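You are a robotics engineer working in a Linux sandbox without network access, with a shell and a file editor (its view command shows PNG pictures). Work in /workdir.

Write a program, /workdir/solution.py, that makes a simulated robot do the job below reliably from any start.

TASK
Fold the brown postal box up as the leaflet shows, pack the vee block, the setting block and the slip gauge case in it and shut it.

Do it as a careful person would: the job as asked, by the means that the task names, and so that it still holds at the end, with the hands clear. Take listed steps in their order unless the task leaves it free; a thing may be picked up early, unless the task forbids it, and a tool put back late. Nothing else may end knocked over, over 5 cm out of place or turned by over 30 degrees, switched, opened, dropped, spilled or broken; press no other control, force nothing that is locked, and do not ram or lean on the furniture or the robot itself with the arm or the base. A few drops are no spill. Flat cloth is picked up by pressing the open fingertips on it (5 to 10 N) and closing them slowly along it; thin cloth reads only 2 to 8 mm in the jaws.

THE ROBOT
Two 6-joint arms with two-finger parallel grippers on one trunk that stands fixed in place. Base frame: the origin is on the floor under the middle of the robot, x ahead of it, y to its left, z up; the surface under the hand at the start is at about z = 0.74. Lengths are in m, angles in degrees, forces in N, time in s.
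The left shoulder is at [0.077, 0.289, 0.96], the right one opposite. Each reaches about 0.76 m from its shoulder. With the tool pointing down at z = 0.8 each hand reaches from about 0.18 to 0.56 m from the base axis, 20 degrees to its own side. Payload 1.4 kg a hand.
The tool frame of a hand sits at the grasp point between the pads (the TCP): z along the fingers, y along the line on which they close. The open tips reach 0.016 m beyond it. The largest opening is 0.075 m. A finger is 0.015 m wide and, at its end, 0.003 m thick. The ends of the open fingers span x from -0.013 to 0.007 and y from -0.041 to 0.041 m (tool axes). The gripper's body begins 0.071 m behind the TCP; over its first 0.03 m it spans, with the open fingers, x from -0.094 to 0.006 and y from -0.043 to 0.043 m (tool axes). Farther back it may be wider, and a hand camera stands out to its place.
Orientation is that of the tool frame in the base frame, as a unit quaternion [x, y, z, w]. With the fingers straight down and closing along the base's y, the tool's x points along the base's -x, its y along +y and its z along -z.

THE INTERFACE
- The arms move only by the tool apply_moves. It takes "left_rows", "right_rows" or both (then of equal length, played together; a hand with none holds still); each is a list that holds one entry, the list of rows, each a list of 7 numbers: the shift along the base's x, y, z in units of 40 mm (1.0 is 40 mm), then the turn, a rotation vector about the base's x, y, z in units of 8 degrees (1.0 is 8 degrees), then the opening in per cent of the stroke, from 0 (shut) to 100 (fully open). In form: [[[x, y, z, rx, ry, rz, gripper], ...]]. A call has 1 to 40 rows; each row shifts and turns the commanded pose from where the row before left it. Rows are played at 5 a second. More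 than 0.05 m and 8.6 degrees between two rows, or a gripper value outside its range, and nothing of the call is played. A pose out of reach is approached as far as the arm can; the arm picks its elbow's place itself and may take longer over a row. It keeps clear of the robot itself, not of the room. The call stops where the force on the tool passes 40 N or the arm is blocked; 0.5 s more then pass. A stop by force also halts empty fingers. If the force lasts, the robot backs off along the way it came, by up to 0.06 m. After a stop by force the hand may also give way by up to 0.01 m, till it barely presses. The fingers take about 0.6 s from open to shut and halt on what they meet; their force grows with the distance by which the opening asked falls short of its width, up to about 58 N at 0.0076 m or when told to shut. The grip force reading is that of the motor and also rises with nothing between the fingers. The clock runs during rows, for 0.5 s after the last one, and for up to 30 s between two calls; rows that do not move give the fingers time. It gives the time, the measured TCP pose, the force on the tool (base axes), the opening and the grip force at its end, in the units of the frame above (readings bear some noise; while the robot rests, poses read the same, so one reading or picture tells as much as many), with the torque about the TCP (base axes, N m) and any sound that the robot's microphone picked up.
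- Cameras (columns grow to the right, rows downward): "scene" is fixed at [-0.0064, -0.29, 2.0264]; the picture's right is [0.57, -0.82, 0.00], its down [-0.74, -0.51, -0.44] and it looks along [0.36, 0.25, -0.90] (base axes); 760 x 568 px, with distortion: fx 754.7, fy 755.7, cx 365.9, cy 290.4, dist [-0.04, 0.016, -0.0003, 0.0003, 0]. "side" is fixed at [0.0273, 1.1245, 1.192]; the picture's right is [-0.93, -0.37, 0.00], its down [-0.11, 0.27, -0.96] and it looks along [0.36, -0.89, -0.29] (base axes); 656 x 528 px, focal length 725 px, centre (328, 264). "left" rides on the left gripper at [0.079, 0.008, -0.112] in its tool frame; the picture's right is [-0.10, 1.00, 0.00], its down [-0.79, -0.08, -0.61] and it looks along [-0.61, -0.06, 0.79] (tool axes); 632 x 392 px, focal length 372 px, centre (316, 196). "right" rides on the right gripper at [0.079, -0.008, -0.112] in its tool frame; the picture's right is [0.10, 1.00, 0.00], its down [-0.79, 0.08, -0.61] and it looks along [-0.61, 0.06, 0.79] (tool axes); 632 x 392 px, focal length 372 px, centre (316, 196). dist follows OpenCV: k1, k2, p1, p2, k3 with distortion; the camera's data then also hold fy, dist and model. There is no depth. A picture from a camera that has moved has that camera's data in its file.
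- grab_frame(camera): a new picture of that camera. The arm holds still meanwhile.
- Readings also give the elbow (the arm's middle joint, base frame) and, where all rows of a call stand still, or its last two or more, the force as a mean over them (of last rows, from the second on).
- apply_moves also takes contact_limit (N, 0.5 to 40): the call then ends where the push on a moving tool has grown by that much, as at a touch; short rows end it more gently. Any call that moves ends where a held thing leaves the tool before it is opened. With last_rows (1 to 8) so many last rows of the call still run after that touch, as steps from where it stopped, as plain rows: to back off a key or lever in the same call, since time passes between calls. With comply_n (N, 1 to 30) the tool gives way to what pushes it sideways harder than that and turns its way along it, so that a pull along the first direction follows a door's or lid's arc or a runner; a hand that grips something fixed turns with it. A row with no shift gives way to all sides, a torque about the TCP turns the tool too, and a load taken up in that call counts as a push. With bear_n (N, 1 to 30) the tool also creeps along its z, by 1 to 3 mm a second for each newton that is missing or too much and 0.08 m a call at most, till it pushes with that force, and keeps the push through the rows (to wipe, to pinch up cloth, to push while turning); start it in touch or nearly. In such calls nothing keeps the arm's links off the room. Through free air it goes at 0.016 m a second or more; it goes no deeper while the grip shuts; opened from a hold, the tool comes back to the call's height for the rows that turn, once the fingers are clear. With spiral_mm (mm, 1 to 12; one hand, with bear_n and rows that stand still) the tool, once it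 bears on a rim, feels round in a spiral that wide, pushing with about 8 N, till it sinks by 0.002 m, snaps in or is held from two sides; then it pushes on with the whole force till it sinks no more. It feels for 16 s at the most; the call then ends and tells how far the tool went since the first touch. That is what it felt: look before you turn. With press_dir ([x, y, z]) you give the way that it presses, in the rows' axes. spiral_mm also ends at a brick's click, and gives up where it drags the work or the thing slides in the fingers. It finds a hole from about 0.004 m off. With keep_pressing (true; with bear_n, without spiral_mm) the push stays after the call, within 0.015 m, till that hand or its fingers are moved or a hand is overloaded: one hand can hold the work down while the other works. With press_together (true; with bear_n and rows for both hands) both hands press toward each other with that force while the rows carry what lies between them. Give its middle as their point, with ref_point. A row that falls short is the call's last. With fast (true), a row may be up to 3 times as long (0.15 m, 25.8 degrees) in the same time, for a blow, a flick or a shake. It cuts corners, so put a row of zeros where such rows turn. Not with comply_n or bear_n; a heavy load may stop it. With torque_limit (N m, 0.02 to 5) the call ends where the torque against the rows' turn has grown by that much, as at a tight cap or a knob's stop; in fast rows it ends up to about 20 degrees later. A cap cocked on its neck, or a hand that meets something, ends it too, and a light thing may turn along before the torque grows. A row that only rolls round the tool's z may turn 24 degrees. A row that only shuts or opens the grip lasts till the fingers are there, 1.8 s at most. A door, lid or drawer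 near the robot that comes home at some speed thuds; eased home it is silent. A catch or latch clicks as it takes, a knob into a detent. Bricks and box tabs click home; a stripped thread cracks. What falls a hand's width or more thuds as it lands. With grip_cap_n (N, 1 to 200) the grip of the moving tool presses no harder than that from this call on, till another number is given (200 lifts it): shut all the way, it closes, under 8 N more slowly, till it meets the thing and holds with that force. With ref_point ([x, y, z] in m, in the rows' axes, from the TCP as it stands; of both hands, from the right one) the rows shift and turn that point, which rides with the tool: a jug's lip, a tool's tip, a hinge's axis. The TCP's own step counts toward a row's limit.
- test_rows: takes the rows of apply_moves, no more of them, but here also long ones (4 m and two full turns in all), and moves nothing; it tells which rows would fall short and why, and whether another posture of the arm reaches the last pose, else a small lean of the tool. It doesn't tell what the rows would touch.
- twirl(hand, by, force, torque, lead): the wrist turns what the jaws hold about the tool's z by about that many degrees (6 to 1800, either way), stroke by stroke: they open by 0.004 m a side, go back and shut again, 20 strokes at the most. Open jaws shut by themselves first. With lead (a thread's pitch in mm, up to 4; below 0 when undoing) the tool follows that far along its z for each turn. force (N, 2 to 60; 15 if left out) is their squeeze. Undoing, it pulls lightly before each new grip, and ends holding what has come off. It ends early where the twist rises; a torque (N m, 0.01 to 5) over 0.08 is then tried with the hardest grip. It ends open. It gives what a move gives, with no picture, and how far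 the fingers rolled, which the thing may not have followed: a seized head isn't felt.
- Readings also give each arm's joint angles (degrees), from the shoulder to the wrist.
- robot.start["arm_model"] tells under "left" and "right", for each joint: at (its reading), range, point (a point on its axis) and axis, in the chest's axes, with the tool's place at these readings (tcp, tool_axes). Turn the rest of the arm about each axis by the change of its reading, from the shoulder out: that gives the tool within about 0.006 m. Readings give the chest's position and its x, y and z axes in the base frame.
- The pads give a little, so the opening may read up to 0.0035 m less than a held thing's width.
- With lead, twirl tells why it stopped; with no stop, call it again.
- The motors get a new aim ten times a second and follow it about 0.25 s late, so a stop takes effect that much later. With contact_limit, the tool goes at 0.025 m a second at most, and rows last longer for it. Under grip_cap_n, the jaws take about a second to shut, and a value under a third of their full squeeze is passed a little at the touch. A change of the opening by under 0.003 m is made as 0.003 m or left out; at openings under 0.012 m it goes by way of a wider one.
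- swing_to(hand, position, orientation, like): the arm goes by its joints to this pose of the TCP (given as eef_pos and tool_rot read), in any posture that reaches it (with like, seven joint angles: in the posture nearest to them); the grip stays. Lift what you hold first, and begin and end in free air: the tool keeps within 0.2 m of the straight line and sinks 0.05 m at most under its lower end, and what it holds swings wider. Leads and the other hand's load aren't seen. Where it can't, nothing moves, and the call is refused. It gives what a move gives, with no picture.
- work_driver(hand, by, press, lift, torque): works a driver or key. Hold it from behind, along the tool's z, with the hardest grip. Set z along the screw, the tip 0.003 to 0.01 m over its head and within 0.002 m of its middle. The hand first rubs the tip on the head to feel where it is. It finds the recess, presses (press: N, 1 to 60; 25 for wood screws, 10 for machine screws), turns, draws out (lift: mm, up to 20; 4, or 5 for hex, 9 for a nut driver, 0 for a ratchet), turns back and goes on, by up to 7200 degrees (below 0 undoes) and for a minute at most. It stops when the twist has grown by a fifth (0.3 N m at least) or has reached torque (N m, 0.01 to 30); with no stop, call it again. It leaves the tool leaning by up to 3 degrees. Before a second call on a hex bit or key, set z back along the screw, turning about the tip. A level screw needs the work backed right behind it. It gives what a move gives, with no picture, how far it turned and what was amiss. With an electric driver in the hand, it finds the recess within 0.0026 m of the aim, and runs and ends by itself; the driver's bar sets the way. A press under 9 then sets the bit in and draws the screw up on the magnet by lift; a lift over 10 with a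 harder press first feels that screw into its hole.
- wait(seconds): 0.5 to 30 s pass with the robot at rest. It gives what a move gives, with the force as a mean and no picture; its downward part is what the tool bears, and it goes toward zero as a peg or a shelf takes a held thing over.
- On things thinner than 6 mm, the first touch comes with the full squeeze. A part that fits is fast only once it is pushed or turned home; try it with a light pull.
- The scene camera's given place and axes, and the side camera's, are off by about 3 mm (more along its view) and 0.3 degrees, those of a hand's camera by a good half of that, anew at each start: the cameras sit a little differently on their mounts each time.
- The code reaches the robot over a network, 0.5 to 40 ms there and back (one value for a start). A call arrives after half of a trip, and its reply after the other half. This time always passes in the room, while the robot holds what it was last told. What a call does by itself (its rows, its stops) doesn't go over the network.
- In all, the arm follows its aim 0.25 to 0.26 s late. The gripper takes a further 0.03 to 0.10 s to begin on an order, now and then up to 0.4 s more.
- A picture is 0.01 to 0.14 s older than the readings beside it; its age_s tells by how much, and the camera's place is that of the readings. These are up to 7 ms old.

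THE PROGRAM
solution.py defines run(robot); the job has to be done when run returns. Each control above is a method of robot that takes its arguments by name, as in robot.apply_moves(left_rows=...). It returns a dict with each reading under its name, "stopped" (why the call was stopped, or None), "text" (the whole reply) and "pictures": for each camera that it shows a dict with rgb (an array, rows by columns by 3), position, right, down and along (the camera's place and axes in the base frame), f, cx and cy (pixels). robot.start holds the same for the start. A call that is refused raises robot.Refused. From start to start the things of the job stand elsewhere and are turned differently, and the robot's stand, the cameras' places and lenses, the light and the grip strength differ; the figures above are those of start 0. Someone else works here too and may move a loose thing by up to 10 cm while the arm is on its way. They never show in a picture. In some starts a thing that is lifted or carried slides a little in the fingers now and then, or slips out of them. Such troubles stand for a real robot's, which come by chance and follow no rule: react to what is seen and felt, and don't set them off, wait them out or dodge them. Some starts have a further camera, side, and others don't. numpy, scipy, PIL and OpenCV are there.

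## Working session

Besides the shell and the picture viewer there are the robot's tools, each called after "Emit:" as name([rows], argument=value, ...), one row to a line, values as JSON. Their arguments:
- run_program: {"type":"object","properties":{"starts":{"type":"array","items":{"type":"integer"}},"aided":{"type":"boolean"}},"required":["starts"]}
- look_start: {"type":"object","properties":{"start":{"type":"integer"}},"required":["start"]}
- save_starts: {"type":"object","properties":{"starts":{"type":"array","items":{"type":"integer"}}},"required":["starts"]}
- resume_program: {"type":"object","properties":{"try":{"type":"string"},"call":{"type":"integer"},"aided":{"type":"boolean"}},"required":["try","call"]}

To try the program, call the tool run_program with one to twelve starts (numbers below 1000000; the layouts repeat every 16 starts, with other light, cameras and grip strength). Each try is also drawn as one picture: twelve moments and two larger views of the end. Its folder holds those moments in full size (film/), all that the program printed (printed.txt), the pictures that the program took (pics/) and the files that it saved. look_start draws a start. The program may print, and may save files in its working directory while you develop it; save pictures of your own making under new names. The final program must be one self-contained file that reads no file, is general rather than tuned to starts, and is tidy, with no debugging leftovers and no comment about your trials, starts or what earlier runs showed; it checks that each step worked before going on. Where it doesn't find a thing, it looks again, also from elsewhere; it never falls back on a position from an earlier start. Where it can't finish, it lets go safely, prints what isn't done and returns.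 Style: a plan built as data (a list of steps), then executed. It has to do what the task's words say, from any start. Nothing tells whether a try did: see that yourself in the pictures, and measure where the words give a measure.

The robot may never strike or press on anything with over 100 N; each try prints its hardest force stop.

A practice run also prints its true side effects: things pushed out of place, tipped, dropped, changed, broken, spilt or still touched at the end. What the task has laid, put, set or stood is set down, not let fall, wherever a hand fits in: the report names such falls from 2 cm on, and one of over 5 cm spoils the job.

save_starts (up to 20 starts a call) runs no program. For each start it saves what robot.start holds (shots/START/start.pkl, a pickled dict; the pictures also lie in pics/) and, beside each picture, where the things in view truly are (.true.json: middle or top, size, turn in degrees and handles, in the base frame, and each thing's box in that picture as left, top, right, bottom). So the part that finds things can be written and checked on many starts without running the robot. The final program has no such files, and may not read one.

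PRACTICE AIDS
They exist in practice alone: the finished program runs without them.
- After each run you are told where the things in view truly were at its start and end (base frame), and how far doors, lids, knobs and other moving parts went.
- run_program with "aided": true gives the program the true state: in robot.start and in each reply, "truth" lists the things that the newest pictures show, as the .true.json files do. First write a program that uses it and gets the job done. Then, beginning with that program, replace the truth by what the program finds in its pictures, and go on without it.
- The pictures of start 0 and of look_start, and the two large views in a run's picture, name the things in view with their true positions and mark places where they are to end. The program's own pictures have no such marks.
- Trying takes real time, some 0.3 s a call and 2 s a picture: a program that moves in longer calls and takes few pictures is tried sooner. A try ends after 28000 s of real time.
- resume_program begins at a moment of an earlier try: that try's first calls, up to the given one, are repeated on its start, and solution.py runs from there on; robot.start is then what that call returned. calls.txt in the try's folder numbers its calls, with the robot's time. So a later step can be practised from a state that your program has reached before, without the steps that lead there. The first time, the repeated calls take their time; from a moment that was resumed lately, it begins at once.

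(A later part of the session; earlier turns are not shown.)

```bash
cd /workdir && cat dev/job.py
```

```text
from moves import *

SPOT = np.array([0.40, 0.07])
HANDY = (0.52, -0.12, 0.4)
ROOM = np.array([[-0.074, -0.05], [0.074, 0.068]])
SEARCH = [(0.55, -0.2), (0.6, 0.05), (0.4, -0.3), (0.7, -0.3), (0.4, 0.1), (0.45, 0.35)]


def cheapest(cost, places, count):
    """The indices of so many cheap places, not too near each other."""
    for _ in range(count):
        i = cost.argmin()
        yield i
        cost = cost + 4 * np.exp(-np.square(places - places[i]).sum(1) / 3)
        cost[i] = np.inf


class Packer(Body):
    """Keeps track of the box and the items, and brings them where the hands can work on them."""

    def __init__(self, robot):
        super().__init__(robot)
        self.leaflet, self.places, self.ready, self.attempts = None, {}, False, Counter()

    def pose(self):
        return self.world.x[self.world.at['box']].copy()

    def loose(self):
        return [name for name in ITEMS if self.places[name][3] == 0]

    def packed(self, name):
        """Whether an item lies in its own place in the box, clear of where the wings and the flap go."""
        corners = put(relative(frame_at(*self.places[name]), self.world.box()), ITEMS[name].corners())[:, :2]
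        return block_gaps(ROOM, corners).max() == 0 and math.dist(1000 * corners.mean(0), ITEMS[name].slot) < 15

    def gaze(self, hand, place, roll=0, distance=0.3):
        here = relative((np.eye(3), np.zeros(3)), self.world.box())
        options = gazes(np.r_[place, TABLE_Z], distance, roll)
        choice = self.choose([(cost, [key.within(here)]) for cost, (key,) in options], hands=[hand])
        if choice.room > 0:
            self.travel(hand, options[choice.index][1][0])
        return self.view(hand)

    def survey(self):
        """Find the table, the leaflet, the blank and the items, and learn the arms' errors from views of the blank."""
        views = [self.view('scene', self.robot.start)] if self.reply is self.robot.start else []
        for hand in sorted(HANDS, key=lambda hand: -abs(self.measured(hand).tip[1])):
            self.park(hand)
        views += [self.view(camera) for camera in ('scene', *HANDS)]
        for view in views[-2:]:
            self.world.fit_mount(view)
        self.map_room(views)
        pose = find_blank(views, self.world.table)
        if pose is None:
            raise Trouble('the blank is not in sight')
        self.world.reset(self.world.at['box'], pose, [0.008, 0.008, rad(3)])
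        self.world.fit(views[-3:-2])
        for hand in HANDS:
            for roll in (-50, 50, 0):
                views.append(self.gaze(hand, self.pose()[:2], roll))
                self.world.fit(views[-1:])
            self.park(hand)
        self.map_room(views)
        self.inspect(self.state(), self.state())
        self.locate(*ITEMS)
        self.ready = True

    def map_room(self, views):
        for view in views:
            self.world.aim(view)
        self.world.table = find_table(views)
        self.leaflet = find_leaflet(views, self.world.table)
        self.avoid(self.places)

    def avoid(self, names):
        """Keep the arms off the leaflet and these items."""
        self.blocks = {name: (*frame_at(*self.places[name]), ITEMS[name].bounds()) for name in names}
        if self.leaflet:
            self.blocks['leaflet'] = self.leaflet

    def spot_items(self, view):
        """Note where the view shows items, on the table or in the box, and tell which it shows."""
        def allowed(place):
            if self.leaflet:
                R, t, bounds = self.leaflet
                if block_gaps(bounds, (np.linspace([*place, TABLE_Z], [*place, 1], 12) - t) @ R).min() < 0.025:
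                    return False
            return inside(self.world.table, place) > 0 or level(place)

        def level(place):
            return CARD * (inside(HULLS[0], relative(frame_at(*place, 0), self.world.box())[1][:2]) > 0)
        if self.leaflet:
            view.hide(block_corners(*self.leaflet))
        found = find_items(view, allowed, level, self.places)
        self.places.update(found)
        return set(found)

    def locate(self, *names):
        self.park_both()
        seen = self.spot_items(self.view('scene'))
        for place in [self.places[name][:2] for name in names if name in self.places and name not in seen] + SEARCH:
            if seen >= set(names):
                break
            hand = 'left' if place[1] > 0.06 else 'right'
            self.park(other(hand))
            seen |= self.spot_items(self.gaze(hand, place, 30 * ((self.failures + 1) % 3 - 1)))
        self.avoid(self.places)
        self.park_both()
        if not seen >= set(names):
            raise Trouble(f'the {(set(names) - seen).pop()} is not in sight')

    def park_both(self):
        for hand in HANDS:
            self.park(hand)

    def box_view(self, camera):
        view = self.view(camera)
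        for name, place in self.places.items():
            view.hide(put(frame_at(*place), 1.2 * ITEMS[name].corners()))
        if self.leaflet:
            view.hide(block_corners(*self.leaflet))
        return view

    def measure(self, before, after, lost=False):
        self.park_both()
        views = [self.box_view(camera) for camera in CAMERAS]
        state = measure_box(views, self.world.table, before, after, lost)
        self.world.doubt(state, 0.003, np.where(state != before, 5, 1)[3:])
        if self.world.fit(views, 0.25 if lost else 0.08):
            return True
        self.world.doubt(after, 0.003, 5)
        return False

    def inspect(self, before, after):
        """Measure the box after work that was to take it from one state to another."""
        if self.measure(before, after):
            return
        angles = self.world.angles()
        if 20 < angles['back'] < 70 and len(self.loose()) == len(ITEMS):
            with suppress(Trouble):
                choice = self.choose(levels(angles))
                keys = levels(angles)[choice.index][1]
                self.travel(choice.hand, keys[0].within(self.world.box()))
                self.perform(choice.hand, keys)
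            if self.measure(before, after):
                return
        if not self.measure(before, after, lost=True):
            raise Trouble('the box does not look as it should')

    def sight(self, hand, item=None):
        """Look from close by, and check that the box or the item is still where it was."""
        if item is None:
            self.world.doubt(self.state(), 0.002, 2)
            if not self.world.fit([self.box_view(hand)], 0.12 + 0.05 * self.failures):
                raise Trouble('the box has been moved')
            return
        was, period = self.places[item], ITEMS[item].period()
        if item not in self.spot_items(self.view(hand)):
            raise Trouble(f'the {item} is gone from its place')
        now = self.places[item]
        now[2] -= period * round((now[2] - was[2]) / period)
        if math.dist(now[:2], was[:2]) > 0.02 or abs(now[2] - was[2]) > rad(12):
            raise Trouble(f'the {item} has been moved')

    def work(self, ways, choice, item=None, outcome=None):
        """Hold the box if the choice asks for it, look, and do the thing; `ways` gives the options for the state as known."""
        if choice.room <= 0:
            raise Trouble('the hands have no room')
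        hand, idle = choice.hand, other(choice.hand)
        if choice.hold:
            self.travel(idle, choice.hold[0].within(self.world.box()))
            self.perform(idle, choice.hold[1:])
        self.travel(hand, ways()[choice.index][1][0].within(self.world.box()))
        self.sight(hand, item)
        self.perform(hand, ways()[choice.index][1])
        if outcome is not None:
            self.world.x[:len(outcome)] = outcome
        self.park(hand)
        self.perform(idle, choice.hold[-2::-1])
        self.park(idle)

    def let_go(self):
        """Put down what is held, and take both hands clear."""
        for hand in [hand for hand in (self.mover, other(self.mover)) if self.arms[hand].key is not LOOKOUTS[hand]]:
            with suppress(Trouble):
                if self.laden == hand and self.arms[hand].opening > 0.03:
                    here = self.measured(hand)
                    q = self.joints(hand, [here.but(shift=-depth * UP) for depth in range(0, 70, 4)])[0]
                    self.play(hand, [(angles, 0) for angles in q], contact_limit=8)
            self.laden = None
            with suppress(Trouble):
                here = self.measured(hand).but(min(1000 * self.arms[hand].opening + 14, 75), pause=3)
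                self.follow(hand, [here, here.but(back=30, shift=25 * UP)])
            with suppress(Trouble):
                self.park(hand)
        self.park_both()

    def state(self, pose=None, **creases):
        angles = {**self.world.angles(), **creases}
        return np.r_[self.pose() if pose is None else pose, rad([angles[name] for name in CREASES])]

    def strain(self, poses):
        """How badly places suit the box: by overhang, and by nearness to the chest, the items and the leaflet."""
        def at(points):
            turned = (points[:, 0] + 1j * points[:, 1]) * np.exp(1j * poses[:, 2:])
            return np.stack([turned.real + poses[:, :1], turned.imag + poses[:, 1:2], points[:, 2] + 0 * turned.real], -1)
        corners = at(np.vstack(slabs((0, 0, 0), self.world.angles())))
        base, ears = (inside(self.world.table, at(SLABS[0] * scale)[..., :2]).min(1) for scale in (1, [1.3, 1.7, 1]))
        cost = 30 * ramp(base, 0.015, -0.07) + 6 * ramp(ears, 0.025, -0.06) + 20 * ramp(block_gaps(CHEST, corners).min(1), 0.005, 0)
        placed = fold(self.world.angles())
        edges = at(np.array([put(placed[NAMES[i]], point) for i, point in zip(EDGE_PANEL[::4], EDGE_POINT[::4])]) + TABLE_Z * UP)
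        for name in self.loose():
            cost += 3 * ramp(np.linalg.norm(edges[..., :2] - self.places[name][:2], axis=-1).min(1), 0.085, 0.06)
        if self.leaflet:
            R, t, bounds = self.leaflet
            gap = block_gaps(bounds, (edges - t) @ R).min(1)
            cost += 3 * ramp(gap, 0.06, 0.025) + 30 * ramp(gap, 0.025, 0)
        return cost

    def station(self, yaws, judge, heeded=ITEMS):
        """Bring the box where `judge` finds the hands room, turned near one of these yaws. Returns the choice there."""
        for moves in range(5):
            now, angles = self.pose(), self.world.angles()
            handles = [name for name in ('side-', 'side+') if angles[name] > 40] or [
                name for name in CREASES if 'ear' in name and angles[name] > 45]
            turn = min((rad(yaw) - wrap(now[2] - rad(45)) - rad(45) for yaw in yaws), key=abs) if handles else 0
            far = abs(turn) > rad(95)
            goal = now[2] + (turn / 2 if far else turn)
            poses = np.vstack([now, list(product(SPOT[0] + np.arange(-4, 9, 2) / 100, SPOT[1] + np.arange(-14, 13, 2) / 100,
                                                 goal + rad(np.arange(-32, 33, 8) if handles else [0])))])
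            scale = np.array([0.02, 0.04, rad(7)])
            cost = np.abs((poses - [*SPOT, goal]) / scale).sum(1) + np.maximum(self.strain(poses), self.strain((poses + now) / 2))
            cost[0] += 99 if far else -3 - 3 * moves
            tried = []
            for i in cheapest(cost, poses / scale, 10):
                self.avoid(heeded if i == 0 else ())
                choice = judge(frame_at(*poses[i]))
                worth = choice.merit + (0 if i else 3 + 5 * moves)
                tried.append((worth - cost[i] / 2, i, choice))
                if far or worth >= 100:
                    break
            _, i, choice = max(tried)
            self.avoid(self.places)
            if i == 0:
                return choice
            self.move_box(poses[i], handles)
        raise Trouble('the box finds no place to be worked on')

    def move_box(self, goal, handles):
        """Slide the box to a goal, or as far towards it as a hand can."""
        def by_grip(goal):
            return slides(self.world.angles(), handles, self.pose(), goal)

        def by_touch(goal):
            return draws(1000 * relative(frame_at(*goal), self.world.box())[1])
        now = self.pose()
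        self.clear(np.linspace(now, goal, 12))
        self.avoid(self.loose())
        load = {name: relative(frame_at(*place), self.world.box()) for name, place in self.places.items() if place[3]}
        for how, goal in [(by_grip, goal), (by_grip, (now + goal) / 2)] * bool(handles) + [(by_touch, np.r_[goal[:2], now[2]])] * (not load):
            choice = self.choose(how(goal))
            if choice.room > 0:
                break
        before, after = self.state(), self.state(goal)
        self.work(partial(how, goal), choice, outcome=after)
        for name, (R, t) in load.items():
            self.places[name] = np.r_[put(self.world.box(), t)[:2], goal[2] + unspin(R)[2], CARD]
        self.avoid(self.places)
        self.inspect(before, after)

    def distances(self, sweep, points):
        """How far points on the table are from the box at any of these places."""
        placed = fold({**self.world.angles(), **ajar(0)})
        points = np.c_[points, np.full(len(points), TABLE_Z)]
        return np.min([panel_gaps(placed, (points - t) @ R) for R, t in (frame_at(*pose) for pose in sweep)], axis=0)

    def clear(self, sweep):
        """Set aside the items that the box would come near."""
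        later = [(*SPOT, yaw) for yaw in rad(np.arange(-60, 31, 15))]

        def gap(name, poses):
            return self.distances(poses, block_corners(*self.blocks[name])[:, :2]).min()
        for moved in range(8):
            self.locate(*self.loose())
            near = [name for name in self.loose() if gap(name, sweep[2:]) < min(0.03 - 0.003 * moved, gap(name, sweep[:1]))]
            if not near:
                return
            try:
                self.set_aside(min(near, key=lambda name: self.places[name][1]), sweep, later, 9)
            except Trouble:
                self.let_go()
        raise Trouble('the items stay in the way')

    def burdens(self, name, points, feet, sweep, later, need):
        """How badly places suit an item, and at what height it has to be carried to each."""
        start = self.places[name][:2]
        others = np.array([place[:2] for key, place in self.places.items() if key != name])
        between = np.linspace(start + 0 * points, points, 9)[1:]
        passing = np.linalg.norm(between[..., None, :] - others, axis=-1).min(-1)
        crossing = self.distances([self.pose()], between.reshape(-1, 2)).reshape(passing.shape).min(0)
        way, reach, edge = np.linalg.norm(points - start, axis=1), cdist(points, feet).min(1), inside(self.world.table, points)
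        cost = (need * ramp(reach, 0.49, 0.78) + 99 * ramp(reach, 0.66, 0.8) + 6 * ramp(edge, 0.075, 0.04) + 99 * (edge < 0.045)
                + 45 * ramp(self.distances(sweep, points), 0.09, 0) + 12 * ramp(self.distances(later, points), 0.1, 0)
                + 30 * ramp(passing[-1], 0.1, 0.04) + 4 * ramp(passing.min(0), 0.08, 0.05) + 10 * ramp(crossing, 0.03, 0)
                + way / 0.08 + 2 * self.failures * ramp(way, 0.06, 0))
        if self.leaflet:
            R, t, bounds = self.leaflet
            above = np.concatenate([np.insert(between, 2, TABLE_Z + height, -1) for height in (0, 0.12)])
            cost += 40 * ramp(block_gaps(bounds, (above - t) @ R).min(0), 0.1, 0.02)
        return cost, np.select([crossing < 0.03, passing.min(0) < 0.078], [48, 33], 8)

    def shifts(self, name, *wishes):
        """Better places for an item, the best first, each with the ways to carry it there, or else to push it."""
        def local(pose):
            return relative(frame_at(*pose), self.world.box())

        def by_grip(goal, rise):
            return hands_over(ITEMS[name], local(self.places[name]), local(goal), rise, (0, -18, 18))

        def by_push(turn, stroke, foot):
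            return nudges(ITEMS[name], local(self.places[name]), turn, stroke, deg(bearing(place[:2] - foot) - place[2]))
        place, grid = self.places[name], GROUND[::4, 60::4].reshape(-1, 3)[:, :2]
        feet = sorted((arm.chain.foot[:2] for arm in self.arms.values()), key=partial(math.dist, place[:2] - [0, 0.1]))
        for foot in feet:
            points = grid[np.abs(np.linalg.norm(grid - foot, axis=1) - 0.47) < 0.18]
            cost, rise = self.burdens(name, points, [foot], *wishes)
            for i in cheapest(cost, points / 0.03, 8):
                yield points[i], partial(by_grip, (*points[i], bearing(points[i] - foot)), rise[i])
        turns, strokes = np.array([(0, 0), *product(range(0, 360, 15), (35, 70, 110))]).T
        points = place[:2] + np.c_[np.cos(place[2] + rad(turns)), np.sin(place[2] + rad(turns))] * strokes[:, None] / 1000
        cost, rise = self.burdens(name, points, feet, *wishes)
        gain = (cost[0] - cost) * (1 - 0.5 * np.abs(np.sin(rad(2 * turns)))) * (rise < 40)
        for i, foot in product(np.argsort(-gain)[:np.sum(gain > 0)], feet):
            if cdist([points[i], place[:2] - 0.035 * unit(points[i] - place[:2])], [foot]).max() < 0.75:
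                yield points[i], partial(by_push, turns[i], strokes[i], foot)

    def set_aside(self, name, sweep, later, need):
        """Get an item clear of the box's sweeps and of the other items, and within easy reach as far as there is need."""
        self.avoid(set(self.places) - {name})
        for goal, ways in self.shifts(name, sweep, later, need):
            choice = self.choose(ways(), touch=())
            if choice.room >= 2:
                self.work(ways, choice, name)
                self.places[name][:2] = goal
                return
        raise Trouble(f'the {name} is out of reach')


class Survey(NamedTuple):
    what: str
    leaves: dict = {}
    relies: tuple = ()
    tries: int = 3

    def done(self, packer):
        return packer.ready

    def do(self, packer):
        packer.survey()


class Fold(NamedTuple):
    """Work on creases: how, with the box turned how, held where, the angles that it leaves, and those that it must."""
    what: str
    ways: Callable
    yaws: tuple
    pin: Callable
    leaves: dict
    needs: Callable
    lying: dict = {}
    relies: tuple = ()
    tries: int = 8

    def done(self, packer):
        return self.needs(packer.world.angles())

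    def do(self, packer):
        def ways():
            return self.ways(packer.world.angles())
        holds = self.pin and self.pin()
        choice = packer.station(self.yaws, lambda frame: packer.choose(ways(), holds, frame=frame, angles=self.lying))
        before, after = packer.state(), packer.state(**self.leaves)
        packer.work(ways, choice, outcome=after)
        packer.inspect(before, after)


class Lock(Fold):
    def done(self, packer):
        return packer.attempts[self.what] >= (1 if packer.heard.count('click') >= 2 else 4) and super().done(packer)


class Pack(NamedTuple):
    what: str
    name: str
    yaws: tuple
    leaves: dict = {}
    relies: tuple = ()
    tries: int = 14

    def done(self, packer):
        return packer.packed(self.name)

    def do(self, packer):
        def ways():
            return packs(ITEMS[self.name], relative(frame_at(*packer.places[self.name]), packer.world.box()))

        def judge(frame):
            return min(packer.choose(options, frame=frame, angles=ajar(0), touch=touch) for options, touch in (
                (shuts(packer.world.angles()), NAMES), (packs(ITEMS['slip gauge case'], relative(frame_at(*HANDY), frame)), ())))
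        if len(packer.loose()) == len(ITEMS) and not packer.failures:
            packer.station(self.yaws, judge, ())
        packer.locate(self.name)
        packer.avoid(set(packer.places) - {self.name})
        choice = packer.choose(ways(), touch=())
        if choice.room < 3:
            return packer.set_aside(self.name, [packer.pose()], [packer.pose()], 45)
        packer.work(ways, choice, self.name)
        packer.places[self.name] = np.r_[put(packer.world.box(), on_blank(ITEMS[self.name].slot))[:2], packer.pose()[2], CARD]
        packer.inspect(packer.state(), packer.state())
        packer.locate(self.name)


def side_steps(ear):
    side, (u, v) = PANELS[ear][0], np.sign(HINGES[ear][0][:2])
    ears = [name for name in CREASES if PANELS[name][0] == side]
    yaws = (-55, 125)
    return [
        Fold(f'lift the {ear}', partial(lifts, ear), yaws,
             partial(pins, u * np.r_[30, 60, 100], -v * np.r_[20, 55, 95], (97 * u, -50 * v), 20),
             {ear: 66}, lambda a: a[ear] > 45 or a[side] > 35),
        Fold(f'haul the {side} up', partial(hauls, ear), yaws, partial(pins, (0, -40 * u), (-50, 0, 50), (-40 * u, 60 * v), 22),
             {ear: -7, side: 53}, lambda a: a[side] > 35 and a[ear] < 15),
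        Fold(f'fold the {side} over', partial(rakes, side, 38, 44, 145), yaws, None, {side: 72}, lambda a: a[side] > 62),
        Fold(f'crease the {side}', partial(rakes, side, 38, 58, 175), yaws, None,
             {side: 89, **dict.fromkeys(ears, -25)}, lambda a: a[side] > 82)]


def ear_step(ear, yaw):
    u, v = np.sign(HINGES[ear][0][:2])
    return Fold(f'turn the {ear} in', partial(crimps, ear), (yaw,), partial(pins, -u * np.r_[0, 25, 50], -v * np.r_[35, 10, -15], (0, 0), 12),
                {ear: 87}, lambda a: a[ear] > 79)


PIN_BACK = partial(pins, (-20, 0, 20), (15, 30, 45), (0, 25), 16)
PIN_FRONT = partial(pins, (-30, 0, 30), (-35, -10), (0, -10), 14)
EARS = [ear_step('back ear-', -35), ear_step('back ear+', -30), ear_step('front ear-', 24), ear_step('front ear+', 24)]
FRONT = [
    Fold('bend the front up', partial(rocks, 'front', 50), (15,), None, {'front': 15}, lambda a: a['front'] > 7),
    Fold('raise the front', raises, (15,), PIN_BACK, wall(47, 3, 0), lambda a: a['front'] > 30),
    Fold('bend its top over', bends, (15,), PIN_BACK, wall(50, 54, 24), lambda a: a['top'] + a['inner'] > 52, wall(90, 90, 90)),
    Fold('roll the inner wall over', tucks, (15,), PIN_BACK, TRAY, lambda a: a['front'] > 80, TRAY, EARS)]
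LID = [
    *[Fold(f'turn the {wing} in', partial(rolls, wing), (20,), PIN_FRONT, {wing: 68}, lambda a, wing=wing: a[wing] > 45, ajar(0))
      for wing in ('wing-', 'wing+')],
    Fold('turn the flap in', partial(rolls, 'flap'), (15,), None, {'flap': 70, 'back': 10, 'lid': 19}, lambda a: a['flap'] > 48, ajar(0)),
    *[Fold(f'crease the {wing}', partial(rakes, wing, 30, 43, 175), (15,), None, {wing: 94}, lambda a, wing=wing: a[wing] > 86, ajar(0))
      for wing in ('wing-', 'wing+')]]
PLAN = [
    Survey('find the blank and the items'),
    *side_steps('back ear-'),
    *side_steps('front ear+'),
    *EARS,
    *FRONT,
    Lock('press its tabs home', presses, (15,), None, TRAY, lambda a: a['front'] > 80, relies=FRONT),
    Fold('bend the back up', partial(rocks, 'back', 60), (15,), None, {'back': 20}, lambda a: a['back'] > 7),
    Fold('raise the back and the lid', hoists, (18,), PIN_FRONT, ajar(47), lambda a: a['back'] + a['lid'] > 30),
    *LID,
    *[Pack(f'pack the {name}', name, (-14,)) for name in ITEMS],
    Fold('shut the lid', shuts, (-14,), None, {'back': 88, 'lid': 93, 'flap': 85},
         lambda a: a['back'] > 80 and a['back'] + a['lid'] > 175, ajar(0), LID),
]


def attempt(packer, step):
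    troubles = Trouble, packer.robot.Refused
    packer.failures = packer.attempts[step.what]
    packer.attempts[step.what] += 1
    try:
        step.do(packer)
    except troubles as trouble:
        print(f'{step.what}: {trouble}')
        with suppress(*troubles):
            packer.let_go()
            if packer.ready:
                packer.inspect(packer.state(), packer.state(**step.leaves))


def execute(packer, plan):
    """Do each step until it is seen to be done; before a new try, mend what it relies on. Returns the steps that are left."""
    for i, step in enumerate(plan):
        while not step.done(packer):
            if packer.attempts[step.what] >= step.tries:
                return plan[i:]
            if packer.attempts[step.what]:
                execute(packer, step.relies)
            attempt(packer, step)
    return []


def run(robot):
    for step in execute(Packer(robot), PLAN):
        print('not done:', step.what)
```

```bash
cd /workdir && cat dev/moves.py
```

```text
from motion import *


def hand_axes(fingers, camera_side):
    z = unit(fingers)
    x = unit(np.array(camera_side, float) - z * (z @ camera_side))
    return np.c_[x, cross_matrix(z) @ x, z]


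def pose(tip, R, opening, finger=0, **how):
    """A key from lengths in mm; with `finger` (+1 or -1 along the tool's y) the place is that finger's tip."""
    return Key((np.array(tip, float) - R[:, 1] * finger * opening / 2) / 1000, R, opening / 1000, **how)


def on_panel(name, angles, out, along=0.0, above=0.0):
    """A point (mm) given from the middle of a panel's crease, and the panel's axes: out, along, above."""
    middle, way = HINGES[name]
    R, t = panel_frame(name, angles)
    axes = R @ np.c_[cross_matrix(UP) @ way, way, UP]
    return (R @ middle + t) * 1000 + axes @ [out, along, above], axes


def pinch(name, angles, out, along, slant, camera, opening, above=0.0, roll=0.0, **how):
    """The fingers on both faces of a panel, pointing at its crease but for the slant."""
    tip, axes = on_panel(name, angles, out, along, above)
    c, s = math.cos(rad(slant)), math.sin(rad(slant))
    R = about(axes[:, 1], roll) @ hand_axes(axes @ [-c, s, 0], axes @ [s, c, 0] * camera)
    return pose(tip, R, opening, **how)


def variants(way, **choices):
    return [way(**dict(zip(choices, values))) for values in product(*choices.values())]


def pins(us, vs, best, force):
    """Press the blank onto the table with the shut fingers, near the line along which it will be pushed."""
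    def way(spot, lean, yaw):
        down = pose((*spot, 3), spin(rad([*lean, 0])) @ Rz(yaw) @ DOWN, 0, push=-force * UP)
        return 0.2 * np.hypot(*lean) + 0.08 * math.dist(spot, best), [down.but(shift=50 * UP), down.but(shift=4 * UP), down]
    return variants(way, spot=product(us, vs), lean=product((-22, 0, 22), repeat=2), yaw=range(0, 360, 45))


def flicks(name, length, places, leans, now, stages):
    """Push on a panel's edge, towards its crease, and carry it up by friction through stages of
    (angles, distance from the crease, force)."""
    out, along = on_panel(name, {}, 0)[1].T[:2]
    force, height = stages[0][2], on_panel(name, now, length)[0][2]
    under = min(height - 3, 10) if height > 8 else 1.5
    stages = [stage for stage in stages[:-3] if on_panel(name, stage[0], length)[0][2] > height + 5] + stages[-3:]

    def way(place, tilt, camera, lean):
        R = about(out, tilt) @ about(np.cross(UP, out), lean) @ hand_axes(-UP, camera * along)

        def at(angles, s, inward, down=-1.0, above=-under, **how):
            return pose(on_panel(name, angles, s, place, above)[0], R, 60, np.sign(R[:, 1] @ out), push=-inward * out - down * UP, **how)
        if height > 8:
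            near, *meet = at(now, length + 10, 0, 0), at(now, length, force, 0, pace=0.6)
        else:
            near, *meet = (at({}, length + 8, 0, 2, pace=0.5), at({}, length, force, 3, pace=0.6, pause=2), at({}, length, 3, 9, pause=2),
                           at({}, length, force, 3, note='feel'), at({}, length, force, 0))
        clear = at(*stages[-3][:2], 0, 0, -22)
        return 0.4 * abs(tilt) + 0.3 * abs(lean - leans[0]) + 0.05 * abs(place), [
            near.but(shift=45 * UP), near.but(shift=8 * UP, note='settle'), near, *meet,
            *[at(*stage, pace=0.6) for stage in stages[:-1]], at(*stages[-1], above=-1.5, pause=4), clear, clear.but(shift=35 * UP)]
    return variants(way, place=places, tilt=(-20, -12, -6, 0, 6, 12, 20), camera=(-1, 1), lean=leans)


def lifts(ear, angles):
    length, place = 49 if 'front' in ear else 47.2, -4 * np.sign(HINGES[ear][0][0] * HINGES[ear][1][0])
    return flicks(ear, length, [place], (7, 14), angles, [({ear: a}, length - inset, force) for a, inset, force in (
        (13, 0, 6), (26, 0, 6), (42, 1, 5), (60, 5, 2.8), (80, 11, 1.8), (112, 13, 1.4))])


def wall(front, top, inner):
    return {'front': front, 'top': top, 'inner': inner}


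def raises(angles):
    return flicks('inner', 35.6, (-12, 0, 12), (16, 10), angles, [(wall(front, bend, bend), out, force) for front, bend, out, force in (
        (18, 6, 35.6, 5), (35, 10, 35.6, 4.5), (52, 10, 33, 3.5), (72, 10, 28, 3.5), (90, 10, 22, 3.5))])


def ajar(angle):
    """The back and the lid when the lid has come up that far from flat."""
    back = min(0.58 * angle, 90)
    return {'back': back, 'lid': angle - back}


def hoists(angles):
    return flicks('flap', 30.2, (-40, 0, 40), (20, 12), angles, [({'back': back, 'lid': lid}, out, force) for back, lid, out, force in (
        (16, 10, 30, 2), (26, 24, 26, 2), (36, 34, 20, 1.5), (50, 42, 15, 1.3), (70, 48, 12, 1.3))])


def hauls(ear, angles):
    """Stand a side up by its lifted ear, and turn the ear back so that it won't prop the side."""
    side = PANELS[ear][0]
    outward = np.sign(HINGES[ear][0][0] * HINGES[ear][1][0])
    first, (hinge, axis) = angles[side], HINGES[side]

    def way(start, end, camera, bend):
        def at(a, e, slant, torque=0.0, g=0, above=0, **how):
            key = pinch(ear, {ear: e, side: a}, 24, 5 * outward, -slant * outward, camera, g, above, **how)
            swing = np.cross(axis, key.tip - hinge)
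            return key._replace(tip=key.tip + 0.008 * key.R[:, 2], push=torque * swing / (swing @ swing))
        wide, last = at(first, bend, start, 0, 50, -10), at(65, -5, end, 0, 36, pause=1)
        return 0.08 * abs(start - 30) + 0.08 * abs(end - 60) + 0.1 * abs(bend - 65), [
            wide.but(back=45), wide, at(first, bend, start, 0, 24, pace=0.4), at(first, bend, start, pause=2, note='pinched'),
            at(first + 30, bend - 5, (2 * start + end) / 3, 0.16), at(first / 2 + 60, bend - 20, (start + 2 * end) / 3, 0.16),
            at(88, 10, end, 0.12), at(105, -50, end, 0.12, pause=3), at(65, -5, end), last, last.but(back=45)]
    return variants(way, start=(-10, 10, 30), end=(60, 75, 90, 105), camera=(-1, 1), bend=(60, 75))


def lifted(angles, by):
    """The creases when the lid has been pushed up by so many degrees."""
    back = min(angles['back'] + 0.58 * by, 90)
    return {**angles, 'back': back, 'lid': angles['back'] + angles['lid'] + by - back}


def lid_grasps(upper):
    """Slants and camera sides that keep the fingers' broad side off the lid."""
    if not upper:
        return list(product((-30, -15, 0, 15, 30), (-1, 1)))
    return [(-upper * slant, upper) for slant in (30, 45, 60, 75, 90)] + [(-upper * slant, -upper) for slant in (25, 40, 55)]


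def rolls(name, angles):
    """Pinch a wing or the flap of the raised lid and roll it in."""
    now, upper = angles['back'] + angles['lid'], np.sign(HINGES[name][1][1])

    def way(along, grasp, early, lifts, top):
        at = lambda by, a, g=0, **how: pinch(name, {**lifted(angles, by), name: a}, 17, along, *grasp, g, squeeze=45, **how)
        (first, last), start, rest = lifts, angles[name] + early, 0.5 * top
        grip = at(first, start, pause=2, note='pinched')

        def behind(by, gap, opening, **how):
            tip, axes = on_panel(name, lifted(angles, by), 17, along, -gap - early / 5)
            return pose(tip, grip.R, opening, -np.sign(grip.R[:, 1] @ axes[:, 2]), **how)
        wide, free = behind(0, 15, 60), at(max(last, 20 - now) if last < 0 else 0.6 * last, rest, 30, pause=1)._replace(R=at(last, rest).R)
        return 0.1 * early + 0.2 * (140 - top) + 0.05 * abs(first - 15), [
            wide.but(back=45), wide, behind(first, 2, 40), behind(first, 2, 16, pace=0.3), grip,
            *[at(*both) for both in np.linspace((first, start), (last, top), 5)[1:-1]],
            at(last, top, pause=4), at(last, (top + rest) / 2), at(last, rest), at(last, rest, 20), free, free.but(back=45)]
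    if name == 'flap':
        return variants(way, along=(-30, 0, 30), grasp=lid_grasps(upper), early=(20, 35),
                        lifts=[(6, 8 - now), (6, 25 - now)], top=(110, 125, 140))
    return variants(way, along=[38 * upper], grasp=lid_grasps(upper), early=(15, 30, 45), lifts=[(by, by) for by in (8, 20, 35)], top=(120, 140))


def presses(angles):
    """Press on the top of the front wall with the shut fingers."""
    def way(place, across, along, yaw):
        on = pose((place, -66.5, 43), Ry(along) @ Rx(across) @ Rz(yaw) @ DOWN, 0)
        return 0.5 * abs(across) + 0.2 * abs(along) + 0.05 * abs(place), [
            on.but(shift=45 * UP), on.but(shift=6 * UP, note='settle'), on, on.but(push=-7 * UP, pause=1, note='borne'),
            on.but(push=-27 * UP, pause=3), on, on.but(shift=45 * UP)]
    return variants(way, place=(-30, 0, 30), across=(-12, 0, 12), along=(-15, 0, 15), yaw=(90, 270))


def levels(angles):
    """Press the tray back down when the box has come to rest on its lid."""
    def way(lean, yaw):
        keys = [pose(1000 * put(bend('back', -share * angles['back']), on_blank((0, 25))) + 4 * UP, Rx(-lean) @ Rz(yaw) @ DOWN, 0, pace=0.4)
                for share in (1.3, 0.8, 0.4, 0.1)]
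        return 0.2 * abs(lean - 30), [keys[0].but(back=50), *keys, keys[-1].but(back=70)]
    return variants(way, lean=(20, 30, 40), yaw=range(0, 360, 45))


def crimps(ear, angles):
    """Sweep an ear round with one finger while the other keeps outside the side, then squeeze the two flat together."""
    hinge, axes = on_panel(ear, {PANELS[ear][0]: 90}, 0)
    out, inward = axes[:, 0], axes[:, 2]
    now = rad(angles[ear])

    def way(lean, tilt):
        R = about(out, lean) @ about(np.cross(UP, out), tilt) @ hand_axes(-UP, -out)

        def at(beyond, within, opening, push=(0, 0), **how):
            return pose(hinge - 5 * UP + beyond * out + within * inward, R, opening, np.sign(R[:, 1] @ inward),
                        push=push[0] * out + push[1] * inward, squeeze=8, **how)
        first = at(36, min(47 * math.sin(now) - 22, 0), 14)
        free, last = at(20, 20, 34, pause=1), at(-40, 18, 42).but(shift=6 * UP)
        return 0.3 * abs(lean) + 0.2 * abs(tilt), [
            first.but(back=50), first, at(36, 0, 14, (0, 1)), at(28, 16, 30, (-1, 1)), at(8, 26, 42, (-1.5, 0)),
            at(-18, 22, 36, (-1.5, -1), pace=0.7), at(-24, 12, 18, (-1, 0), pace=0.4), at(-24, 5, 0, (-1, 0), pause=5),
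            at(-24, 18, 30, pace=0.5), at(0, 24, 38), free, free.but(back=32), last.but(back=26), last,
            last.but(24, shift=13.5 * inward, push=3.5 * inward, pause=2), last, last.but(back=45)]
    return variants(way, lean=(-12, 0, 12), tilt=(-30, -15, 0, 15, 30))


def strokes(angles, out, stages, leanings, ending):
    """Lead the inner wall with one finger, while the other keeps outside the front, through stages of
    (front, top, inner, share of the lean, that finger's distance from the front, force inwards, force down)."""
    def way(tilt, camera, leaning):
        upright = Ry(tilt) @ hand_axes(-UP, (camera, 0, 0))

        def at(front, top, inner, lean=1, slack=None, inward=0, down=0, above=-2, **how):
            tip, R = on_panel('inner', wall(front, top, inner), out, 0, above)[0], Rx(lean * leaning) @ upright
            foot, axes = on_panel('front', {'front': front}, 0, 0, -1.5)
            opening = 50 if slack is None else (tip - foot) @ axes[:, 2] / abs(R[:, 1] @ axes[:, 2]) + slack
            return pose(tip, R, opening, np.sign(R[1, 1]), push=np.array([0, inward, -down]), pace=0.5, pause=1, squeeze=45, **how)
        first = at(angles['front'], angles['top'], angles['inner'], note='settle', above=-18)
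        return 0.3 * abs(tilt) + 0.3 * (leanings[0] - leaning), [first.but(back=40), first, *[at(*stage) for stage in stages], *ending(at, upright)]
    return variants(way, tilt=(-24, -12, 0, 12, 24), camera=(-1, 1), leaning=leanings)


def bends(angles):
    """Stand the front up and bend its top over onto the ears."""
    return strokes(angles, 25, [(*creases, 1, None, *push) for creases, push in (
        ((70, 8, 5), (2, 0)), ((90, 16, 12), (5, 1)), ((90, 32, 19), (5, 3)), ((90, 45, 27), (2, 5.5)), ((88, 80, 20), (-1.5, 9)),
        ((88, 90, 25), (-2, 14)), ((88, 90, 25), (-2, 14)), ((80, 75, 10), (0, 2)))], (16, 8),
        lambda at, _: [at(60, 57, 2, above=-20), at(60, 57, 2, above=-20).but(back=40)])


def tucks(angles):
    """Catch the front between the fingers and stand it up, roll the inner wall down over the ears, and stroke its tabs into the slots."""
    rest, first = angles['top'] + angles['inner'], max(angles['front'] + 8, 64)

    def stage(front, curl, lean, slack, inward, extra=0):
        strain = max(curl - rest, 8)
        top, dip = min(54 + 0.7 * strain, 90), rad(front + rest + strain - 180)
        spring = 6.2 * min(strain / 70, 1) * (math.cos(dip) + 0.3 * math.sin(dip))
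        return front, top, rest + strain - top, lean, slack, inward, spring + extra

    def ending(at, R):
        low, high = (pose((0, -68.2, height), R, 0, squeeze=45) for height in (9, 27))
        keys = [low.but(12, pace=0.4, pause=1), low.but(push=2 * UP, pause=4), low.but(pause=2, squeeze=3), low.but(pause=3, note='pinched')]
        for squeeze in (6, 10):
            keys += [low.but(13, pause=2), high.but(13, pause=1), high.but(pause=6, squeeze=squeeze),
                     low.but(push=-(1.5 * squeeze + 7) * UP, pace=0.5, pause=3, squeeze=squeeze), low.but(push=-3 * UP, squeeze=squeeze)]
        return [*keys, low.but(30, pause=2), low.but(30, back=58)]
    return strokes(angles, 27, [
        stage(first, 180 - first, 1, 16, 0.5), stage(first, 180 - first, 1, 0, 2), stage(77, 118, 0.75, 0, 3), stage(88, 122, 0.45, 0, 2),
        stage(89, 135, 0.2, 1, 0), stage(90, 146, 0.1, 2, -1, 1), stage(90, 154, 0, 3.5, -1, 2)], (36, 30, 24), ending)


def steers(angles, handles, frames, down):
    """Pinch the box by a standing side or ear and take it through frames, bearing down on it."""
    def way(name, along, slant, camera, steep):
        place = along if 'side' in name else 5 * np.sign(HINGES[name][0][0] * HINGES[name][1][0])

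        def at(opening, **how):
            return pinch(name, {**angles, name: min(angles[name] + steep, 90)}, 18 if 'side' in name else 24, place, slant, camera,
                         opening, squeeze=45 if down else 30, **how)
        last = at(30, pause=1).within(frames[-1])
        return 0.1 * abs(slant) + 0.1 * steep, [
            at(40).but(back=45), at(40), at(0, pause=2, note='pinched'),
            *[at(0).within(frame)._replace(push=-down * UP) for frame in frames], at(0, pause=1).within(frames[-1]), last, last.but(back=45)]
    return variants(way, name=handles, along=(-35, 0, 35), slant=range(-45, 46, 15), camera=(-1, 1), steep=(5, 20))


def slides(angles, handles, now, goal):
    """Slide the box from one (x, y, yaw) to another."""
    return steers(angles, handles, [relative(frame_at(*place), frame_at(*now)) for place in np.linspace(now, goal, 5)[1:]], 0)


def rocks(crease, by, angles):
    """Rock the tray over a crease and back, so that the table bends up the panel beyond it."""
    return steers(angles, ['side-', 'side+'], [bend(crease, -by * s) for s in (0.25, 0.5, 0.75, 1, 1, 1, 0.75, 0.5, 0.25, 0)], 5)


def rakes(name, length, anchor, top, angles):
    """Press one finger on the card inside a standing panel, and with the other bend the panel over to `top` degrees."""
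    out, along = on_panel(name, {}, 0)[1].T[:2]
    raised = [{key: s * angles[key] for key in ('back', 'lid')} for s in ((1, 0.6, 0.3, 0) if 'wing' in name else (0,))]
    hold, first = min(length - 4, 0.6 * anchor), min(anchor, 60 - length * math.cos(rad(angles[name])))

    def way(place, tilt, camera):
        def at(lean, opening, down=0, inward=0, state={}, above=1.5, anchor=anchor, **how):
            R = about(out, tilt) @ about(np.cross(UP, out), -lean) @ hand_axes(-UP, camera * along)
            tip = on_panel(name, state, -anchor, place, 1.5)[0] + (above - 1.5) * UP
            return pose(tip, R, opening, -np.sign(R[:, 1] @ out), push=-down * UP - inward * out, **how)

        def over(angle, **how):
            span = anchor + hold * np.exp(1j * rad(angle))
            return at(deg(np.angle(span)), abs(span), 4 + angle / 8, angle / 25 - 2, **how)
        near = [at(6, 75, state=state, above=7, anchor=first) for state in raised]
        clear = [at(18, 75, state=state, above=8) for state in raised[::-1]]
        return 0.3 * abs(tilt) + 0.05 * abs(place), [
            near[0].but(shift=45 * UP), *near, near[-1].but(note='settle'), at(6, 75, above=6), at(6, 75, above=0), at(6, 75, 15),
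            at(18, 0.95 * anchor + 0.5 * length, 16, 1, pace=0.6), over(95, pace=0.5), over(120, pace=0.2),
            *[over(angle, pace=0.4, pause=1) for angle in range(135, top, 15)], over(top, pause=4), over(top - 20),
            at(26, 70, 14, pace=0.3, pause=2), *clear, clear[-1].but(shift=45 * UP)]
    return variants(way, place=(-20, 0, 20), tilt=(-24, -12, 0, 12, 24), camera=(-1, 1))


def over(item, R):
    """A pose near one with these axes from which the camera sees an item steeply and whole."""
    lean = deg(math.asin(-R[2, 0]))
    R = about(R[:, 1], max(lean - 20, 0)) @ R
    return pose(item.size[2] / 2 * UP, R, 75).but(back=75 + 3 * max(lean - 20, 0), shift=15 * R[:, 0] + 10 * UP)


def hands_over(item, lying, goal, rise, skews=(0,)):
    """Take an item that lies at one frame and set it down at another, `rise` mm above the table on the way.
    Jaws that close askew turn it square."""
    def way(camera, lean, turn, quarter, skew):
        R = Ry(camera * lean) @ hand_axes(-UP, (camera, 0, 0))
        low = pose((8 * R[0, 2], 0, 4 + 6 * abs(R[0, 2])), R, 0, squeeze=50)
        start, end = (lying[0] @ Rz(quarter + skew), lying[1]), (goal[0] @ Rz(turn), goal[1])
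        swing, loose = unspin(end[0] @ start[0].T), min(item.size[0], item.size[1] + 3) + 7
        gate = end[1] + unit(start[1] - end[1]) * min(0.16, 0.8 * math.dist(start[1], end[1]))
        if rise > 40 and gate[1] > 0.07:
            gate = np.array([math.copysign(0.16, gate[0]), 0.07, 0])

        def high(share, place, **how):
            return low.but(shift=rise * UP, push=item.weight * UP, **how).within((spin(share * swing) @ start[0], place * [1, 1, 0]))
        take = [over(item, R), low.but(75, shift=28 * UP, note='settle'), low.but(75 if skew else loose + 16), low.but(pause=4, note='gripped')]
        leave = [low.but(push=-2 * UP, pace=0.5, pause=1, note='set_down'), low.but(loose, pause=3), low.but(loose, shift=80 * UP)]
        return 0.15 * abs(lean - 5) + 0.3 * abs(skew) + quarter / 30, [
            *[key.within(start) for key in take], high(0, start[1], note='trim'), high(0.5, (start[1] + gate) / 2),
            high(1, gate, note='trim'), high(1, end[1], note='trim'), *[key.within(end) for key in leave]]
    return variants(way, camera=(-1, 1), lean=range(-25, 46, 5 if len(skews) == 1 else 10), turn=(0, 180),
                    quarter=range(0, 180, round(deg(item.period()))), skew=skews)


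def packs(item, start):
    return hands_over(item, start, (np.eye(3), np.array([*item.slot, 1000 * CARD]) / 1000), 48)


def nudges(item, start, turn, stroke, bearing):
    """Push an item along the table with the shut fingers; the push and the arm's bearing are turned so far from its length."""
    frame, face = (start[0] @ Rz(turn), start[1]), np.abs(Rz(turn)[:2, 0]) @ item.size[:2] / 2

    def way(heading, lean, roll):
        R = Rz(bearing - turn + heading) @ Ry(-lean) @ Rz(roll) @ DOWN
        balls = 1000 * ((FINGER_BALLS[:, :3] * [1, np.sign(R[0, 1]), 1] - TIP * UP) @ R.T + FINGER_BALLS[:, 3:] * [1, 0, -1])
        lead = max(map(tuple, balls[balls[:, 2] < item.size[2] - 9]))
        on = pose((-face - lead[0], 3 * R[1, 2] - lead[1], 9), R, 0)
        return 0.1 * lean + 0.1 * lead[0], [key.within(frame) for key in (
            over(item, R), on.but(shift=(-9, 0, 35)), on.but(shift=(-10, 0, 10), note='settle'), on.but(shift=(-10, 0, 0)),
            on.but(shift=(stroke, 0, 0), pace=0.7, pause=1), on.but(shift=(stroke - 8, 0, 8)), on.but(back=30, shift=(stroke - 8, 0, 45)))]
    return variants(way, heading=range(-32, 33, 8), lean=(10, 30, 45, 55, 62), roll=range(0, 360, 90))


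def draws(shift):
    """Press on the blank with the shut fingers and draw it along the table."""
    pull = 3.3 * unit(shift) - 6 * UP

    def way(heading, lean, roll):
        on = pose((0, 30, 3), Rz(heading) @ Ry(lean) @ Rz(roll) @ DOWN, 0)
        return 0.1 * lean, [
            on.but(shift=60 * UP), on.but(shift=8 * UP, note='settle'), on.but(shift=-2 * UP), on.but(push=-6 * UP), on.but(push=pull),
            on.but(shift=shift, push=pull, pace=0.7, pause=3), on.but(shift=shift, push=-6 * UP), on.but(shift=shift),
            on.but(shift=shift + 60 * UP)]
    return variants(way, heading=range(0, 360, 20), lean=(0, 20, 40), roll=range(0, 360, 90))


def shuts(angles):
    """Stroke the lid over so that the back wall leads, draw the flap in with the other finger, and press the lid home."""
    back, lid = angles['back'], angles['lid']
    stages = [(85, 5, 120), (90, 15, 118), (90, 30, 115), (90, 45, 112, 0.8), (90, 58, 110, 0.6)] if lid < 30 else [
        (back + 8, lid + 2, 62), (75, max(lid, 56), 64), (88, 60, 76, 0.8), (90, 64, 92, 0.6)]

    def way(camera, tilt, leaning, place):
        def at(spot, lean, opening=0, push=(0, 0), **how):
            R = Rx(-lean) @ Ry(tilt) @ hand_axes(-UP, (camera, 0, 0))
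            return pose((place, *spot[-2:]), R, opening, np.sign(R[1, 1]), push=np.array([0.0, *push]), squeeze=10, **how)

        def behind(back, lid, out, share=1.0, gap=4, **how):
            return at(on_panel('lid', {'back': back, 'lid': lid}, out, 0, -gap)[0], share * leaning, **how)

        def hook(back, gap, **how):
            key = behind(back, lid, 135, 0.8, 1.5, **how)
            return key._replace(tip=key.tip + 0.024 * key.R[:, 2] + [0, gap / 1000, 0])
        first, *rise = [behind(back, lid, stages[0][2], gap=25)] if back + lid > 75 else [
            hook(back, 22), *[hook(angle, 0, push=(-1, 0)) for angle in np.linspace(back, 80 - lid, 4)]]
        return 0.3 * abs(tilt) + 0.2 * (40 - leaning) + 0.05 * abs(place), [
            first.but(back=40), first, *rise, *[behind(*stage, pace=0.6) for stage in stages], at((-28, 82), 14, 0, (-0.5, -1)),
            at((-28, 82), 12, 52, (-0.5, -1), pause=2), at((-28, 82), -8, 50, (-0.5, -1), pace=0.5, pause=1),
            at((-28, 82), -16, 40, (0, -1), pace=0.4), at((-28, 82), -24, 32, (0.5, -1), pace=0.4),
            at((-26, 82), -30, 26, (2, -1), pace=0.4, pause=2), at((-28, 55), -28, 26, (2, -2), pace=0.4, pause=2),
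            at((-30, 54), -14, 32, (0, -2), pace=0.5), at((-30, 52), 12, 40, (0, -2), pause=1),
            at((-30, 43), 10, 40, (0, -3), pace=0.5, pause=2), at((-30, 60), 10, 40), at((0, 140), 10, 40)]
    return variants(way, camera=(-1, 1), tilt=(-24, -12, 0, 12, 24), leaning=(30, 40), place=(-30, 0, 30))


def gazes(target, distance, roll):
    """Point a hand's camera at a place (base frame), with the hand rolled about that far."""
    def way(pitch, yaw, extra):
        R = Rz(yaw) @ Ry(-pitch) @ Rz(roll + extra) @ DOWN
        tip = target - R @ (np.array([-0.35, 0, 0.93]) * distance + [0.079, 0, -0.112 - TIP])
        return 0.1 * (abs(pitch - 10) + abs(extra)), [Key(tip, R, STROKE)]
    return variants(way, pitch=range(-10, 61, 10), yaw=range(-45, 46, 15), extra=(-20, 0, 20))
```

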